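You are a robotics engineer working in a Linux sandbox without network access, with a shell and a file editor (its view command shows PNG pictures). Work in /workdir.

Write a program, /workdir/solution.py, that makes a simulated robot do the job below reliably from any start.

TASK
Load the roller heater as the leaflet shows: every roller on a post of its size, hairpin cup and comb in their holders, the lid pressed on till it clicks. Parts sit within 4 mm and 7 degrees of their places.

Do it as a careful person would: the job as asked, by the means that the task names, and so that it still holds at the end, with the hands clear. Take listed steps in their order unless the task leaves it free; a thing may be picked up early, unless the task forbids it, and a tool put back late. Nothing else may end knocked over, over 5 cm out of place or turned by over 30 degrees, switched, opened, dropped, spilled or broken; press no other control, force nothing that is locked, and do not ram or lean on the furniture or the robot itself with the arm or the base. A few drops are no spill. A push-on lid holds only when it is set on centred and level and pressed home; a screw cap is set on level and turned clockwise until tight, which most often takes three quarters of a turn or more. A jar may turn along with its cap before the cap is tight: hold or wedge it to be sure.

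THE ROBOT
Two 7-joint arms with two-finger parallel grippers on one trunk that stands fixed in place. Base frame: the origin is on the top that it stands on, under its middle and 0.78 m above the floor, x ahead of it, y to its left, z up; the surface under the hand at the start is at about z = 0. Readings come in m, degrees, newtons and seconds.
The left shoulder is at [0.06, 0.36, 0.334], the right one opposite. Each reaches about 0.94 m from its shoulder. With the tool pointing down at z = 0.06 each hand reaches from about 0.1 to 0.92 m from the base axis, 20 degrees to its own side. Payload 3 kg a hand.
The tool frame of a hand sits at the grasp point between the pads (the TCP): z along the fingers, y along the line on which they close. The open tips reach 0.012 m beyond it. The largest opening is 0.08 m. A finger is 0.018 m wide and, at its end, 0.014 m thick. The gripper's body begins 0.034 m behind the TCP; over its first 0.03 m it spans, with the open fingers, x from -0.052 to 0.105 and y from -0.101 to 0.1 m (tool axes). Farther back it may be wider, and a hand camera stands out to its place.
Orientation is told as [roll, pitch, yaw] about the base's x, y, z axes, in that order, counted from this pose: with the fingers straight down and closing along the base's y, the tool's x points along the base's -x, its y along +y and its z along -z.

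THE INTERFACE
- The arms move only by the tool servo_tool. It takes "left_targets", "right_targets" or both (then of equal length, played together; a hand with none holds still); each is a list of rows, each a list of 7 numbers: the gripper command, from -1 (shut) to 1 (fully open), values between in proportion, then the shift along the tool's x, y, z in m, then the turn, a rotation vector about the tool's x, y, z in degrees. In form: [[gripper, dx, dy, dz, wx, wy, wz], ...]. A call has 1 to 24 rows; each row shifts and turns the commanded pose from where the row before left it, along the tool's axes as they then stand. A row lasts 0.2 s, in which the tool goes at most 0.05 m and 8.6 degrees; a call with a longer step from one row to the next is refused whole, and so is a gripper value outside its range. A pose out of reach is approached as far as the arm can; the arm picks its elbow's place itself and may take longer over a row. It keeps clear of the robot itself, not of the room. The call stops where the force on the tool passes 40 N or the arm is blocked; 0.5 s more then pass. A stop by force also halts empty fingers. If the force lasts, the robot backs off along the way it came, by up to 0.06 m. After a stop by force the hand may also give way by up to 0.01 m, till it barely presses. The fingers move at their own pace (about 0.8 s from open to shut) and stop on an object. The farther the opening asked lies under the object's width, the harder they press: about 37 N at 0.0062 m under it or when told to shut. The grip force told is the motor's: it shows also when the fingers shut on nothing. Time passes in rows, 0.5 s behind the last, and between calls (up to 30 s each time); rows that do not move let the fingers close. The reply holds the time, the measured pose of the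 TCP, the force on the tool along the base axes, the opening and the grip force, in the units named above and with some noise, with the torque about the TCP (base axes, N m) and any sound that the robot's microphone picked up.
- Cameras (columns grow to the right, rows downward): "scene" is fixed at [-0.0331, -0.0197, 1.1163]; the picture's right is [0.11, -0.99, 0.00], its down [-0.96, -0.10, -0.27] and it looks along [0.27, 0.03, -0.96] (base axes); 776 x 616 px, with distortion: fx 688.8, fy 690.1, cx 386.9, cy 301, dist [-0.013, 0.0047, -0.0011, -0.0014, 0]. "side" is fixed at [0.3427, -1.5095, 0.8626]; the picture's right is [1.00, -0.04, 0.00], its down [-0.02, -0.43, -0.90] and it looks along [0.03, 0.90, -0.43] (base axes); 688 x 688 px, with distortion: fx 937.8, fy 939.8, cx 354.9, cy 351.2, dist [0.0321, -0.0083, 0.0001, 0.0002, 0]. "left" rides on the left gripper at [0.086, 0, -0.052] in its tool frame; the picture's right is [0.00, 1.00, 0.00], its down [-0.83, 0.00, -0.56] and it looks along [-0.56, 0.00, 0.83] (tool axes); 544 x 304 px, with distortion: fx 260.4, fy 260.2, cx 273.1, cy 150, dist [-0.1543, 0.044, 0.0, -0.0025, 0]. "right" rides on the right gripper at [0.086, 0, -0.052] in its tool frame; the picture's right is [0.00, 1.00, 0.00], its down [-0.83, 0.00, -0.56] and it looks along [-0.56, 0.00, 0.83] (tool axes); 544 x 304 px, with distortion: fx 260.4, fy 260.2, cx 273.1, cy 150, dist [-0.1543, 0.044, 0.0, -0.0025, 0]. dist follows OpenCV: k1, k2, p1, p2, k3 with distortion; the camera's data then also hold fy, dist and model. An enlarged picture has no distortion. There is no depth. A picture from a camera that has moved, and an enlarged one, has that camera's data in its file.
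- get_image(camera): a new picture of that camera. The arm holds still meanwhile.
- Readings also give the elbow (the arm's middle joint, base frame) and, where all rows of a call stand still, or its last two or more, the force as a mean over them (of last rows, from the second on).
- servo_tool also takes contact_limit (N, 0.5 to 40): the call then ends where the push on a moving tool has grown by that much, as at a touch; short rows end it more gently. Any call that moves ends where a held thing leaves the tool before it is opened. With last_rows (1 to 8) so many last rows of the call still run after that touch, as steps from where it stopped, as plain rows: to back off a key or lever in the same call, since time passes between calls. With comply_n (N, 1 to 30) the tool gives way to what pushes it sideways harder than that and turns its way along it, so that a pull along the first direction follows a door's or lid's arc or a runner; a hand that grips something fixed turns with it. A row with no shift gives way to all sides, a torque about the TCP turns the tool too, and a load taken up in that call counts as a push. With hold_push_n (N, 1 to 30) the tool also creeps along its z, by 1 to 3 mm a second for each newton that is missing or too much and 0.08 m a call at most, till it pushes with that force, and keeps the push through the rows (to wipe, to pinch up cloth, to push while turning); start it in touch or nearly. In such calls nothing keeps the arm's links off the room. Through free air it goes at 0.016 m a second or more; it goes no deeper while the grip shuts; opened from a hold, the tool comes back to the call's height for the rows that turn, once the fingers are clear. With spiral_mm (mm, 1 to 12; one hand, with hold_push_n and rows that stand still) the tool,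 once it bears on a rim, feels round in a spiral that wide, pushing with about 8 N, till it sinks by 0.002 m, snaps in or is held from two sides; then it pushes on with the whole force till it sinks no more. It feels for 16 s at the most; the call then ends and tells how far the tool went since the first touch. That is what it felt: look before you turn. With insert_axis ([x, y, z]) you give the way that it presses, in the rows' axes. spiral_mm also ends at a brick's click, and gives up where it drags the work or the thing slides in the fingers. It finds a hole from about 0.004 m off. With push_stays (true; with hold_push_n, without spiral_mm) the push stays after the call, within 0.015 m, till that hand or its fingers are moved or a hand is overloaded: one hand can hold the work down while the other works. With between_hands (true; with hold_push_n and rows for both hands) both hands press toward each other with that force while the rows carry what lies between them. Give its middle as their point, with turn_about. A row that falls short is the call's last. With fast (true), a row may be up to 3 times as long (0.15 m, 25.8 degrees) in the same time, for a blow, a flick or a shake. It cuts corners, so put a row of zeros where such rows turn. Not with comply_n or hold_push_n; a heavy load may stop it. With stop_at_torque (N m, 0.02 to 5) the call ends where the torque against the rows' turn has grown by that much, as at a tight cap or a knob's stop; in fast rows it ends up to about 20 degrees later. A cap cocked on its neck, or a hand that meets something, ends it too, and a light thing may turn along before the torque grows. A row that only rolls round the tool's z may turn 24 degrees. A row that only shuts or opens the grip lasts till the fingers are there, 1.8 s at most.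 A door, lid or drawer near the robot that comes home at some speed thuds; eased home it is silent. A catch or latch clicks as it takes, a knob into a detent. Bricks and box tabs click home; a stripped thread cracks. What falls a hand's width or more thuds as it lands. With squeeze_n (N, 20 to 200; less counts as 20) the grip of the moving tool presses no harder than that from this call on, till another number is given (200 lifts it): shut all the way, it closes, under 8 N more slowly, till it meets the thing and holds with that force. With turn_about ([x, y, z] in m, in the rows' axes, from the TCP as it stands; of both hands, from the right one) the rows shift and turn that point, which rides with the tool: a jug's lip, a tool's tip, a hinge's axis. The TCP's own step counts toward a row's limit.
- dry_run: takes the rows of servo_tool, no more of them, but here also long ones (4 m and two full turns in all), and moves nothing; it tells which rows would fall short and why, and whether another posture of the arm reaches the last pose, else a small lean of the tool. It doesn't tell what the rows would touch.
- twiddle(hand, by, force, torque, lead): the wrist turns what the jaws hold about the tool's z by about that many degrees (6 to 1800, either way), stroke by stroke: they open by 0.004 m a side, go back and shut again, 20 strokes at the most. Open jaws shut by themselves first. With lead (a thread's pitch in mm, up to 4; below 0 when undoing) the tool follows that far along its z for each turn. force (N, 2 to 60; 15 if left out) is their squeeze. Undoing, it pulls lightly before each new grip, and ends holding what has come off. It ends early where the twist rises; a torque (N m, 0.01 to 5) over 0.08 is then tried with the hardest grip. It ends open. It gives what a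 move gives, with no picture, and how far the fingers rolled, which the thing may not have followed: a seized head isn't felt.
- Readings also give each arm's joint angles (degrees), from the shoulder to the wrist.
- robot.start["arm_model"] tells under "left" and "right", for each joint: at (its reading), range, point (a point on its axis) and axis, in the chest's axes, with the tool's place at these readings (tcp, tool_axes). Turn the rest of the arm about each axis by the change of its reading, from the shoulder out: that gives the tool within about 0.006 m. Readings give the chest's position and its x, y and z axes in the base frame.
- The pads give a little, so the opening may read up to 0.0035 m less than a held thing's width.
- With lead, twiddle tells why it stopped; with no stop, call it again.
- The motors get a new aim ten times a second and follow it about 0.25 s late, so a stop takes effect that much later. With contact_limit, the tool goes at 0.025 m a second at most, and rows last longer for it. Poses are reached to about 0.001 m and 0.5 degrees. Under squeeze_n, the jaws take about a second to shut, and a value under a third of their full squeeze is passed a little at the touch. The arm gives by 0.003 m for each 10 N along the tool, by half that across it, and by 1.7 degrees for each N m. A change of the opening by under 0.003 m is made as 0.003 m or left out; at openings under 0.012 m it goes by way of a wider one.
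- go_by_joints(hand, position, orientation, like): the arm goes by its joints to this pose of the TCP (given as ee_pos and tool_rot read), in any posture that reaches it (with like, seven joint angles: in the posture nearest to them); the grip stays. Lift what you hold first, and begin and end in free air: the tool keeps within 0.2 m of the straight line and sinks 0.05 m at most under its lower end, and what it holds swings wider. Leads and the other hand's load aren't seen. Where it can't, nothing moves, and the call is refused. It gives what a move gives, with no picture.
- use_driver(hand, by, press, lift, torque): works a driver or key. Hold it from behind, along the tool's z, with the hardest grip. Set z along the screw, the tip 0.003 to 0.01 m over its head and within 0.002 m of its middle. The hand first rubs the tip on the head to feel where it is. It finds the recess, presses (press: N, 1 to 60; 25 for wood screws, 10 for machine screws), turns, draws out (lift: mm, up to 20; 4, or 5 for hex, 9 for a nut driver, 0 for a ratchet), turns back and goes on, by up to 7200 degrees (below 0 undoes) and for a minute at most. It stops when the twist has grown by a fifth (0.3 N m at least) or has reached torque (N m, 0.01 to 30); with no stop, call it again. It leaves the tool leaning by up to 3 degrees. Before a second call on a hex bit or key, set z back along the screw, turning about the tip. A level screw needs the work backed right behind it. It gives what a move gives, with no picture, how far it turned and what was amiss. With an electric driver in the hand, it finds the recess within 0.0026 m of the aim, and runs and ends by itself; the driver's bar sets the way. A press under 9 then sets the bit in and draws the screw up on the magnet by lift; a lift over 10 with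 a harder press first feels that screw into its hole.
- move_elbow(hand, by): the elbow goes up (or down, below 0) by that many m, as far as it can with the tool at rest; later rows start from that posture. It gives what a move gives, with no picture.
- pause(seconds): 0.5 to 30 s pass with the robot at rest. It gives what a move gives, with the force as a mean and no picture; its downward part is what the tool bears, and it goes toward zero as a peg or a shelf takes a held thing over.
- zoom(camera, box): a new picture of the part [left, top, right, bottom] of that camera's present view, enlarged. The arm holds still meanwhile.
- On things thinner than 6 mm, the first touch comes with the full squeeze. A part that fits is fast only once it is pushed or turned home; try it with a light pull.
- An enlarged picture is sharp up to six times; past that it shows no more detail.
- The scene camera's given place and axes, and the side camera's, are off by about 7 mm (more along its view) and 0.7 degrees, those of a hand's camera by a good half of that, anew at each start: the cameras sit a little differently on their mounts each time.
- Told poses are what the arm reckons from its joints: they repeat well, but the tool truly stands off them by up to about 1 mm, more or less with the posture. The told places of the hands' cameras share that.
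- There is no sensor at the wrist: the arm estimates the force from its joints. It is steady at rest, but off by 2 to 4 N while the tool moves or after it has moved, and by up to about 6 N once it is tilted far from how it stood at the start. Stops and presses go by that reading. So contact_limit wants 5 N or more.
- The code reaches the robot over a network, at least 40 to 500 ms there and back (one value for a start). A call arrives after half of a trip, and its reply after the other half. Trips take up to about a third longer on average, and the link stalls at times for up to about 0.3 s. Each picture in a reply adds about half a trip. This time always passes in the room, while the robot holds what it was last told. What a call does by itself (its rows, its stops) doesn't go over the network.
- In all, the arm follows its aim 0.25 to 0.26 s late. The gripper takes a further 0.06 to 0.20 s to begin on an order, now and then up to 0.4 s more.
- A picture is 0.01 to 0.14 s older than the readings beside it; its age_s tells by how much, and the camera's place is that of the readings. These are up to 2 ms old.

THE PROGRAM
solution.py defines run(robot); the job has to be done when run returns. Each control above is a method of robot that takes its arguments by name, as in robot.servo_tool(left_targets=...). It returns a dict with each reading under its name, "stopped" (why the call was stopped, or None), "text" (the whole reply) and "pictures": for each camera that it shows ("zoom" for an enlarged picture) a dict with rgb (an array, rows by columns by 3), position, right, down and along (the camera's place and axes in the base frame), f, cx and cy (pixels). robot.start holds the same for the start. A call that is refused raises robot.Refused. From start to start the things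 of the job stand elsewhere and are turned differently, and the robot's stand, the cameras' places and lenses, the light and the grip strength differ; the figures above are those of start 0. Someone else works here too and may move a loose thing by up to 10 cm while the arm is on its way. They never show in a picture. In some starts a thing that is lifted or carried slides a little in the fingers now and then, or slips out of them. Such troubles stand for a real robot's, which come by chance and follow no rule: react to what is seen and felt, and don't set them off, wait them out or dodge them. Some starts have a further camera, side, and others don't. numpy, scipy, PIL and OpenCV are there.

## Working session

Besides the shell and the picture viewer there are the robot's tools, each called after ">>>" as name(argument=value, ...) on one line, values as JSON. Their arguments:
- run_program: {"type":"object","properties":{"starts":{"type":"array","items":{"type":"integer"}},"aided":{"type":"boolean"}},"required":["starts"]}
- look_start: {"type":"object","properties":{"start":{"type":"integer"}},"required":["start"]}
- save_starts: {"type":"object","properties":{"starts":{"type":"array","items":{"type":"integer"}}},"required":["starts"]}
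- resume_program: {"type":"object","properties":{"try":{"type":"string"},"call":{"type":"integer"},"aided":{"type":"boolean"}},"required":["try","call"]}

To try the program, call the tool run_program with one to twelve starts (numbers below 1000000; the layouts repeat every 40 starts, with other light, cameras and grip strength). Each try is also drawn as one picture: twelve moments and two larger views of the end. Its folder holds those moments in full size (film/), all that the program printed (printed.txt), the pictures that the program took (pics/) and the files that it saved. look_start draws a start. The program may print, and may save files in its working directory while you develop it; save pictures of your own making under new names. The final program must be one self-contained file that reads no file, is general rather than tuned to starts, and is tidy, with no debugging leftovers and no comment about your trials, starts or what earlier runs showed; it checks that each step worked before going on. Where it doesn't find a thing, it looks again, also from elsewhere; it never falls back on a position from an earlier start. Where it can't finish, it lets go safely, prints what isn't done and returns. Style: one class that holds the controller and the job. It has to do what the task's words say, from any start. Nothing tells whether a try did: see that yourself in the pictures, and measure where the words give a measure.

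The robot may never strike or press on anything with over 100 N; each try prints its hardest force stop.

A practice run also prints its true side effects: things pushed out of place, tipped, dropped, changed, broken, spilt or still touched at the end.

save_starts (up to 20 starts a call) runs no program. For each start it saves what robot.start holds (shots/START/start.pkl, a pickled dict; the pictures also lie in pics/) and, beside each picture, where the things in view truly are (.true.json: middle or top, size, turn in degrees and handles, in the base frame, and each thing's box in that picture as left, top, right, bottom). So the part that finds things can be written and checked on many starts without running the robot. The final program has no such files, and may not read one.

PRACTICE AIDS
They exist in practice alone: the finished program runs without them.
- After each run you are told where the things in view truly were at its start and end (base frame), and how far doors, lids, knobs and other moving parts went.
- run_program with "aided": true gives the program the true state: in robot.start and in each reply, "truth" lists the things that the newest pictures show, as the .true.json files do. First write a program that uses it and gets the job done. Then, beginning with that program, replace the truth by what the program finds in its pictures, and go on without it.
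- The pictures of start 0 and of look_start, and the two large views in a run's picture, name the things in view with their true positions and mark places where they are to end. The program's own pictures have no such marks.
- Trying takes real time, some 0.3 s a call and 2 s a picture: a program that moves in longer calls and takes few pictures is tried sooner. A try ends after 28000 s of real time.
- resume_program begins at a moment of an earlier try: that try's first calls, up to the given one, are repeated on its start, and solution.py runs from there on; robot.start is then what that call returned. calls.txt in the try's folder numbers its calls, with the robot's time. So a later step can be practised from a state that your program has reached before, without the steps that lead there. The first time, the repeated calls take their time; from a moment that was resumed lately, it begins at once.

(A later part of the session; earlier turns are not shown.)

```bash
cd /workdir && cat src/f_job.py; cat tmp/k12.py; cat tmp/m_k5.py; cat tmp/build.sh
```

```text
    # ------------------------------------------------------------ handling

    def close_on(self, hand, thing, grasp, opening):
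        """Shuts the fingers and checks that they hold the thing."""
        self.grip(hand, 0, squeeze_n=SQUEEZE.get(thing.kind, 40))
        short = span(thing.kind, grasp) - self.width(hand)
        if not -0.0025 < short < 0.0035:
            self.grip(hand, opening)
            raise Setback(f"the {hand} hand did not get hold of the {thing.kind} part")
        self.load[hand] = SimpleNamespace(thing=thing, grip=settled(thing.kind, inv(self.tool(hand)) @ thing.frame),
                                          width=self.width(hand), breadth=self.width(hand) + 2 * max(short, 0),
                                          clear_of=None, passed=False, taking=self.attempt)

    def release(self, hand, room):
        """Opens the fingers by that much and goes up."""
        load, self.load[hand] = self.load[hand], None
        load.thing.frame = self.tool(hand) @ load.grip
        self.grip(hand, min(0.08, load.breadth + room))
        self.servo(hand, moved(self.tool(hand), 0.05 * Z))

    def take(self, plan):
        """Looks at the thing from close by, grips it and lifts it."""
        hand, thing = plan.hand, plan.thing
        self.clicked = False
        self.grip(hand, plan.opening)
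        self.begin(plan)
        views = [self.look(hand)]
        self.sight(thing, views, required=False)
        if not self.reachable(hand, thing.frame @ plan.grasp):
            raise Setback(f"the {hand} hand does not reach the {thing.kind} part")
        self.move(hand, moved(thing.frame @ plan.grasp, 0.04 * Z), contact_limit=15)
        self.sight(thing, views + [self.look(hand)])
        goal = thing.frame @ plan.grasp
        if self.hand_gap(goal, plan.opening, self.solids([thing])) < 0:
            raise Setback(f"no room for the fingers at the {thing.kind} part")
        self.move(hand, moved(goal, 0.025 * Z), contact_limit=15)
        if self.servo(hand, goal, step=0.009, contact_limit=10):
            if apart(self.tool(hand), goal)[0] > 0.004:
                raise Setback(f"the {hand} hand met something on its way to the {thing.kind} part")
            self.move(hand, moved(self.tool(hand), 0.001 * Z))
        self.close_on(hand, thing, plan.grasp, plan.opening)
        self.load[hand].clear_of = plan.clear_of
        height = 0.03 if thing.kind == "lid" and plan.clear_of else plan.above[2, 3] - plan.goal[2, 3]
        self.move(hand, moved(goal, height * Z))

    def hand_over(self, meeting):
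        """Passes the load to the other hand, which takes it by its top."""
        giver, taker = meeting.offer.hand, meeting.take.hand
        load = self.load[giver]
        opening = span(load.thing.kind, meeting.top) + 0.016
        self.arrange(giver, meeting.offer.low, PARK)
        self.grip(taker, opening)
        self.travel(taker, meeting.take.q)
        try:
            self.sight_load(giver, [self.look(taker), self.look(giver)])
            load.thing.frame = self.tool(giver) @ load.grip
            goal = load.thing.frame @ meeting.top
            self.move(taker, goal @ pose(-0.03 * Z))
            self.check_load(giver)
            self.move(taker, goal, contact_limit=10)
            self.close_on(taker, load.thing, meeting.top, opening)
        except Setback:
            self.servo(taker, meeting.take.above)
            raise
        self.load[giver], self.load[taker].passed = None, True
        self.grip(giver, load.breadth + 0.016)
        self.move(giver, meeting.offer.above)
        self.servo(taker, goal @ pose(-0.03 * Z))
        self.travel(giver, PARK)

    def set_down(self, hand):
        thing, grip = self.load[hand].thing, self.load[hand].grip
        kind = thing.kind
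        plan = can_stand(kind, inv(grip)) and self.resting(hand, lying=False)
        plan = plan or abs(grip[2, 2]) < (0.85 if kind in ROUND else 0.3) and self.resting(hand, lying=True)
        if not plan:
            raise Setback(f"no free place for the {kind} part")
        self.begin(plan)
        self.move(hand, moved(plan.goal, 0.015 * Z), contact_limit=15)
        self.servo(hand, moved(plan.goal, -0.004 * Z), step=0.005, contact_limit=6)
        self.release(hand, 0.012)
        thing.frame = plan.goal @ grip

    def lower(self, hand, goal, lift):
        """Lowers the load to that lift over the goal and tells whether it got there; if it caught, it is raised again."""
        kind = self.load[hand].thing.kind
        entry, inside = ENTRY.get(kind, (0.044, 0.02))
        self.servo(hand, moved(goal, (entry + 0.008) * Z), contact_limit=7)
        self.clicked = False
        self.servo(hand, moved(goal, (lift or -0.004) * Z), step=0.005, contact_limit=7)
        height = self.tool(hand)[2, 3] - goal[2, 3]
        if height < inside and (kind != "lid" or self.press_home(hand)):
            return True
        self.servo(hand, moved(self.tool(hand), max(entry + 0.008 - height, 0.004) * Z))
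        return False

    def thread(self, hand, goal, lift):
        """Dips one corner of the comb into the slot, slides it to the slot's end and lowers the rest there.

        Tells whether it went in; if it caught, it is raised again."""
        grip = self.load[hand].grip
        end = np.sign(place_points(inv(grip), [-0.01 * X])[0, 1])
        corner = grip @ pose(HALF["comb"] * [0, end, -1])
        slot = goal @ corner
        dip = slot @ pose([0, -0.007 * end, 0.007]) @ spun(-6 * end, X) @ inv(corner)
        self.move(hand, moved(dip, 0.02 * Z), contact_limit=15)
        self.servo(hand, dip, step=0.002, contact_limit=6)
        if self.tool(hand)[2, 3] - dip[2, 3] < 0.005:
            self.servo(hand, moved(self.aim[hand], 0.015 * end * slot[:3, 1]), step=0.0007, contact_limit=5)
            level = pose((self.aim[hand] @ corner)[:3, 3], slot[:3, :3]) @ inv(corner)
            if not self.servo(hand, level, step=0.0015, contact_limit=7):
                self.servo(hand, moved(level, (goal[2, 3] + lift - level[2, 3]) * Z), step=0.003, contact_limit=7)
                return True
        self.move(hand, moved(self.tool(hand), 0.02 * Z))
        return False

    def seat(self, plan):
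        """Brings the load into its seat and lets it go."""
        hand, load = plan.hand, self.load[plan.hand]
        kind = load.thing.kind
        self.begin(plan)
        view = self.look(hand)
        self.sight_heater([view])
        self.sight_load(hand, [view])
        goal = self.seat_frame(kind, plan.seat) @ spun(plan.spin) @ inv(load.grip)
        self.move(hand, moved(goal, (self.tool(hand)[2, 3] - goal[2, 3]) * Z))
        insert, shifts = (self.thread, SIDESTEPS) if kind == "comb" else (self.lower, PLAY.get(kind, 0.003) * FEELING)
        if not any(insert(hand, moved(goal, self.heater[:3, :2] @ shift), plan.lift) for shift in shifts):
            raise Setback(f"the {kind} part does not go into its seat")
        load.thing.seat = plan.seat
        self.release(hand, 0.006)
        load.thing.frame = self.seat_frame(kind, plan.seat)
        if kind == "comb" and self.check_comb(load.thing):
            raise Setback("one end of the comb has stayed up")

    def press_home(self, hand):
        """Presses the lid down, harder and harder; tells whether it has clicked."""
        for force in (12, 18, 24, 30, 30):
            if not self.clicked:
                self.call("servo_tool", **{hand + "_targets": self.rows(hand, self.aim[hand], 1) * 7}, hold_push_n=force)
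                self.aim[hand] = self.tool(hand)
        if not self.clicked:
            self.servo(hand, moved(self.tool(hand), -0.014 * Z), step=0.001)
        return self.clicked

    def deliver(self, hand):
        """Takes the next step with what the hand holds."""
        load = self.load[hand]
        plan = not load.clear_of and self.seating(hand)
        easy = plan and plan.cost < EASY
        meeting = not (easy or load.clear_of or load.passed) and self.meeting(hand)
        if meeting:
            self.hand_over(meeting)
        elif plan and (plan.cost < EASY + DETOUR_COST or load.thing.kind in FLAT):
            self.seat(plan)
        else:
            self.failures += [load.taking] if load.taking else []
            self.set_down(hand)

    def recover(self, setback):
        """Notes what has failed and lifts a hand that is down among the things."""
        print(f"Setback: {setback}")
        self.setbacks += 1
        self.failures += [self.attempt] if self.attempt else []
        for hand in HANDS:
            tool, load = self.tool(hand), self.load[hand]
            lowest = (tool @ load.grip)[2, 3] - HALF[load.thing.kind][2] if load else tool[2, 3] - 0.02
            if lowest < CARRY_HEIGHT - 0.005:
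                with suppress(Setback):
                    self.servo(hand, moved(tool, (CARRY_HEIGHT - lowest) * Z))

    def park(self, posture=PARK):
        for hand in sorted(HANDS, key=lambda hand: self.tool(hand)[2, 3]):
            self.travel(hand, posture)

    # ------------------------------------------------------------ the job

    def step(self):
        """Does the next step of the job; tells whether there was one."""
        self.attempt = None
        if not self.prepared:
            self.prepare()
        for hand in HANDS:
            if self.load[hand]:
                self.deliver(hand)
                return True
        self.park()
        views = self.tiles()
        self.survey(views)
        kind = next((thing.kind for kind in SEATS for thing in self.things if thing.kind == kind and thing.seat is None), None)
        if kind is None or not self.free_seats("lid"):
            return False
        loose = [thing for thing in self.things if thing.kind == kind and thing.seat is None]
        standing = [thing for thing in loose if thing.frame[2, 2] > 0.7]
        if not standing:
            loose = [loose[self.setbacks % len(loose)]]
            self.inspect(loose[0], views)
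        elif kind == "comb" and (self.setbacks or self.judge(loose[0], loose[0].frame, views)[1] < 0.8):
            self.check_comb(loose[0], views)
        self.take(self.choose(standing or loose))
        return True

    def let_go(self):
        """Sets down whatever a hand still holds and takes both hands away."""
        for hand in HANDS:
            try:
                if self.load[hand]:
                    self.set_down(hand)
                self.travel(hand, PARK)
            except Setback as setback:
                print(f"Setback: {setback}")

    def run(self):
        for hand in HANDS:
            self.servo(hand, moved(self.tool(hand), [-0.08, 0, 0.1]), 0.045)
        seated = 0
        while self.setbacks < MOST_SETBACKS and self.state["time_s"] < TIME_LIMIT:
            try:
                if not self.step():
                    break
            except Setback as setback:
                self.recover(setback)
            if sum(thing.seat is not None for thing in self.things) > seated:
                seated, self.setbacks, self.failures = seated + 1, 0, []
        self.let_go()
        undone = [f"{kind} ({len(self.free_seats(kind))})" for kind in SEATS if self.free_seats(kind)]
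        print("Not loaded: " + ", ".join(undone) if undone else "The heater is loaded and its lid has clicked.")


def run(robot):
    RollerLoader(robot).run()
__name__='x'; exec(open('tmp/h5.py').read())
for run,i,n in (('037_start261',0,4),('038_start261',0,4),('039_start261',0,4),('043_start261',4,4),('043_start261',19,5)):
    R,V=load(run,i,n); R.setbacks=1
    c=[t for t in pickle.load(open(f'runs/{run}/shots.pkl','rb'))[i]['truth'] if 'comb' in t['name']][0]
    R.things=[t for t in R.things if t.kind!='comb']; R.search(V)
    comb=[t for t in R.things if t.kind=='comb'][0]
    print(run,c['centre'],c['yaw'],c['tilt'],'found',comb.frame[:3,3]*1000,comb.frame[:3,2],comb.told,np.round(R.judge(comb,comb.frame,V),2))
    flat = along_axis([*comb.frame[:2, 3], .009], unit(comb.frame[:3, 2] * [1, 1, 0]))
    print('   ',[round(float(R.rest(comb,moved(flat,h*Z)@spun(t,Y),V,.005).score),2) for h,t in COMB_RESTS])
    if n==4:
        try: t0=time.time(); p=R.choose([comb]); print('    plan',p.thing.kind,p.hand,p.cost,p.gap,p.goal[:3,3],time.time()-t0)
        except Setback as e: print('   ',e)
def MAIN(d):
    import json,os
    run,i,ks=json.load(open('/workdir/tmp/arg.json'))
    s=int(run.split('start')[1])
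    st0=pickle.load(open(f'/workdir/shots/{s%40}/start.pkl','rb')); d.arms={h:make_arm(st0,h) for h in HANDS}
    first=pickle.load(open(f'/workdir/runs/{run}/shots.pkl','rb'))[0]['pic']
    d.robot.start=dict(d.robot.start,pictures={'scene':first})
    restore(d,run,i,False)
    h=min(HANDS,key=d.width); d.opening[h]=0; T=d.tool(h); q=d.joints(h); comb=[t for t in d.things if t.kind=='comb'][0]
    F=moved(comb.frame,.11*Z); G=inv(T)@F
    for n,k in enumerate(ks):
        f=pose(F[:3,3]+k[:3],turn(Z,np.radians(k[4]))@turn(Y,np.radians(k[3]))@F[:3,:3])
        if n:
            G=d.load[h].grip; p=d.best_way([h],[f@spun(a)@inv(G) for a in (0,180)],np.zeros(2),.02,d.solids(),(0.02,),0)
            d.begin(p); d.servo(h,p.goal)
        else: d.servo(h,f@inv(G))
        d.load[h]=None; d.grip(h,.02); d.servo(h,moved(d.tool(h),.03*Z)); d.setbacks=1; d.failures=[]
        d.park(); d.tiles(); print('The drop',k,tru(d,'comb'))
        for _ in range(14):
            try: d.step()
            except Setback as e: d.recover(e); print('The comb',tru(d,'comb'))
            hs=[x for x in HANDS if d.load[x] and d.load[x].thing.kind=='comb' and abs(d.load[x].grip[1,2])<.7]
            if not d.free_seats('comb') or d.setbacks>5 or hs and n<len(ks)-1: break
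        if not hs: break
        h=hs[0]
    d.park(); d.tiles(); print('The comb',tru(d,'comb'))
cd /workdir; cat src/*.py tmp/dev.py tmp/x5.py tmp/$1.py > solution.py; python -c "import ast;ast.parse(open('solution.py').read())"
```

```bash
cd /workdir && cmp solution.py bak/solution_034.py && echo same && cat tmp/h5.py && OMP_NUM_THREADS=1 timeout 500 python tmp/k12.py
```

```text
same
exec(open('tmp/v.py').read())
def load(run,i,n=4):
    R=loader(int(run.split('start')[1])); S=pickle.load(open(f'runs/{run}/shots.pkl','rb')); sh=S[i]
    R.mounts=sh['mounts']; R.whites=sh['whites']; R.heater,R.mat,R.things=sh['heater'],sh['mat'],[SimpleNamespace(**t) for t in sh['things']]
    return R,[at(R,x) for x in S[i:i+n]]
def crop(R,V,p,items=(),k=2,h=170):
    v=min(V,key=lambda v:norm(pixels(v,p)-np.array(v.rgb.shape[1::-1])/2)); im=np.pad(draw(v,items,k,R),((400,400),(400,400),(0,0))); c=(pixels(v,p)*k).astype(int)+400
    return im[c[1]-h:c[1]+h,c[0]-h:c[0]+h]
def sheet(out,n):
    while len(out)%n: out.append(out[0]*0)
    cv2.imwrite('tmp/m0.png',np.vstack([np.hstack(out[i:i+n]) for i in range(0,len(out),n)]))
if __name__=='__main__':
    out=[]
    for i in (21,46,60,90,113,133,140):
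        R,V=load('019_start40',i); out.append(crop(R,V,np.array([.33,-.11,.03]),k=1))
    R,V=load('019_start50',104); t=[t for t in R.things if t.kind=='cup'][0]; out.append(crop(R,V,t.frame[:3,3],[(t,t.frame)],3))
    sheet(out,4)
037_start261 [0.235, 0.318, 0.018] -91.0 108 found [232.73 322.82  11.5 ] [ 1.  0. -0.] True [0.81 1.  ]
    [0.74, 0.67, 0.66, 0.76]
    no way to take the comb part
038_start261 [0.206, 0.31, 0.024] -83.0 90 found [204.83 312.48  18.  ] [-0.94 -0.11  0.31] True [0.96 1.  ]
    [0.84, 0.77, 0.96, 0.75]
    no way to take the comb part
039_start261 [0.235, 0.319, 0.018] -92.0 108 found [231.28 317.98  24.  ] [ 1.   -0.02 -0.  ] True [0.74 1.  ]
    [0.74, 0.66, 0.65, 0.74]
    no way to take the comb part
043_start261 [0.27, 0.313, 0.012] -83.0 90 found [268.61 311.81  18.  ] [ 0.94  0.12 -0.31] True [0.88 1.  ]
    [0.78, 0.88, 0.65, 0.47]
    plan lid right 10.864136163641536 0.030723976611158006 [0.41 0.35 0.11] 0.15258336067199707
043_start261 [0.27, 0.313, 0.012] -83.0 90 found [268.86 311.75  18.  ] [ 0.94  0.12 -0.31] True [0.77 1.  ]
    [0.76, 0.77, 0.55, 0.48]
```

```bash
cd /workdir && python -c "import solution; print('imports, run:', callable(solution.run))" && grep -nE "open\(|pickle|truth|/workdir|imwrite|np\.save|np\.load|TODO|debug" solution.py; grep -nE "^class |^def run|print\(" solution.py; cmp solution.py bak/solution_034.py && echo "same as the tested file"; for d in runs/034_*; do echo "== $d"; tail -n 14 $d/printed.txt | cut -c1-160; done
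```

```text
imports, run: True
71:class Setback(Exception):
633:class RollerLoader:
1633:        print(f"Setback: {setback}")
1682:                print(f"Setback: {setback}")
1698:        print("Not loaded: " + ", ".join(undone) if undone else "The heater is loaded and its lid has clicked.")
1701:def run(robot):
same as the tested file
== runs/034_start300
Setback: the large part is not as it was
The heater is loaded and its lid has clicked.
== runs/034_start301
The heater is loaded and its lid has clicked.
== runs/034_start302
Setback: the large part slipped out of the left hand
Setback: the comb part slipped out of the right hand
Setback: the comb part is not as it was
Setback: the comb part is not as it was
Setback: the comb part is not as it was
Setback: the comb part is not as it was
Setback: the comb part is not as it was
Setback: the comb part is not as it was
Setback: the comb part is not as it was
Setback: the comb part is not as it was
Setback: the comb part is not as it was
Setback: the comb part is not as it was
Setback: the comb part is not as it was
Not loaded: comb (1), lid (1)
== runs/034_start303
The heater is loaded and its lid has clicked.
== runs/034_start305
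The heater is loaded and its lid has clicked.
== runs/034_start307
The heater is loaded and its lid has clicked.
== runs/034_start308
Setback: the large part slipped out of the right hand
The heater is loaded and its lid has clicked.
== runs/034_start309
The heater is loaded and its lid has clicked.
== runs/034_start324
Setback: the medium part is not as it was
Setback: the left hand ended 58 mm from its goal (None)
The heater is loaded and its lid has clicked.
== runs/034_start326
The heater is loaded and its lid has clicked.
== runs/034_start341
The heater is loaded and its lid has clicked.
== runs/034_start342
Setback: the medium part is not as it was
The heater is loaded and its lid has clicked.
```

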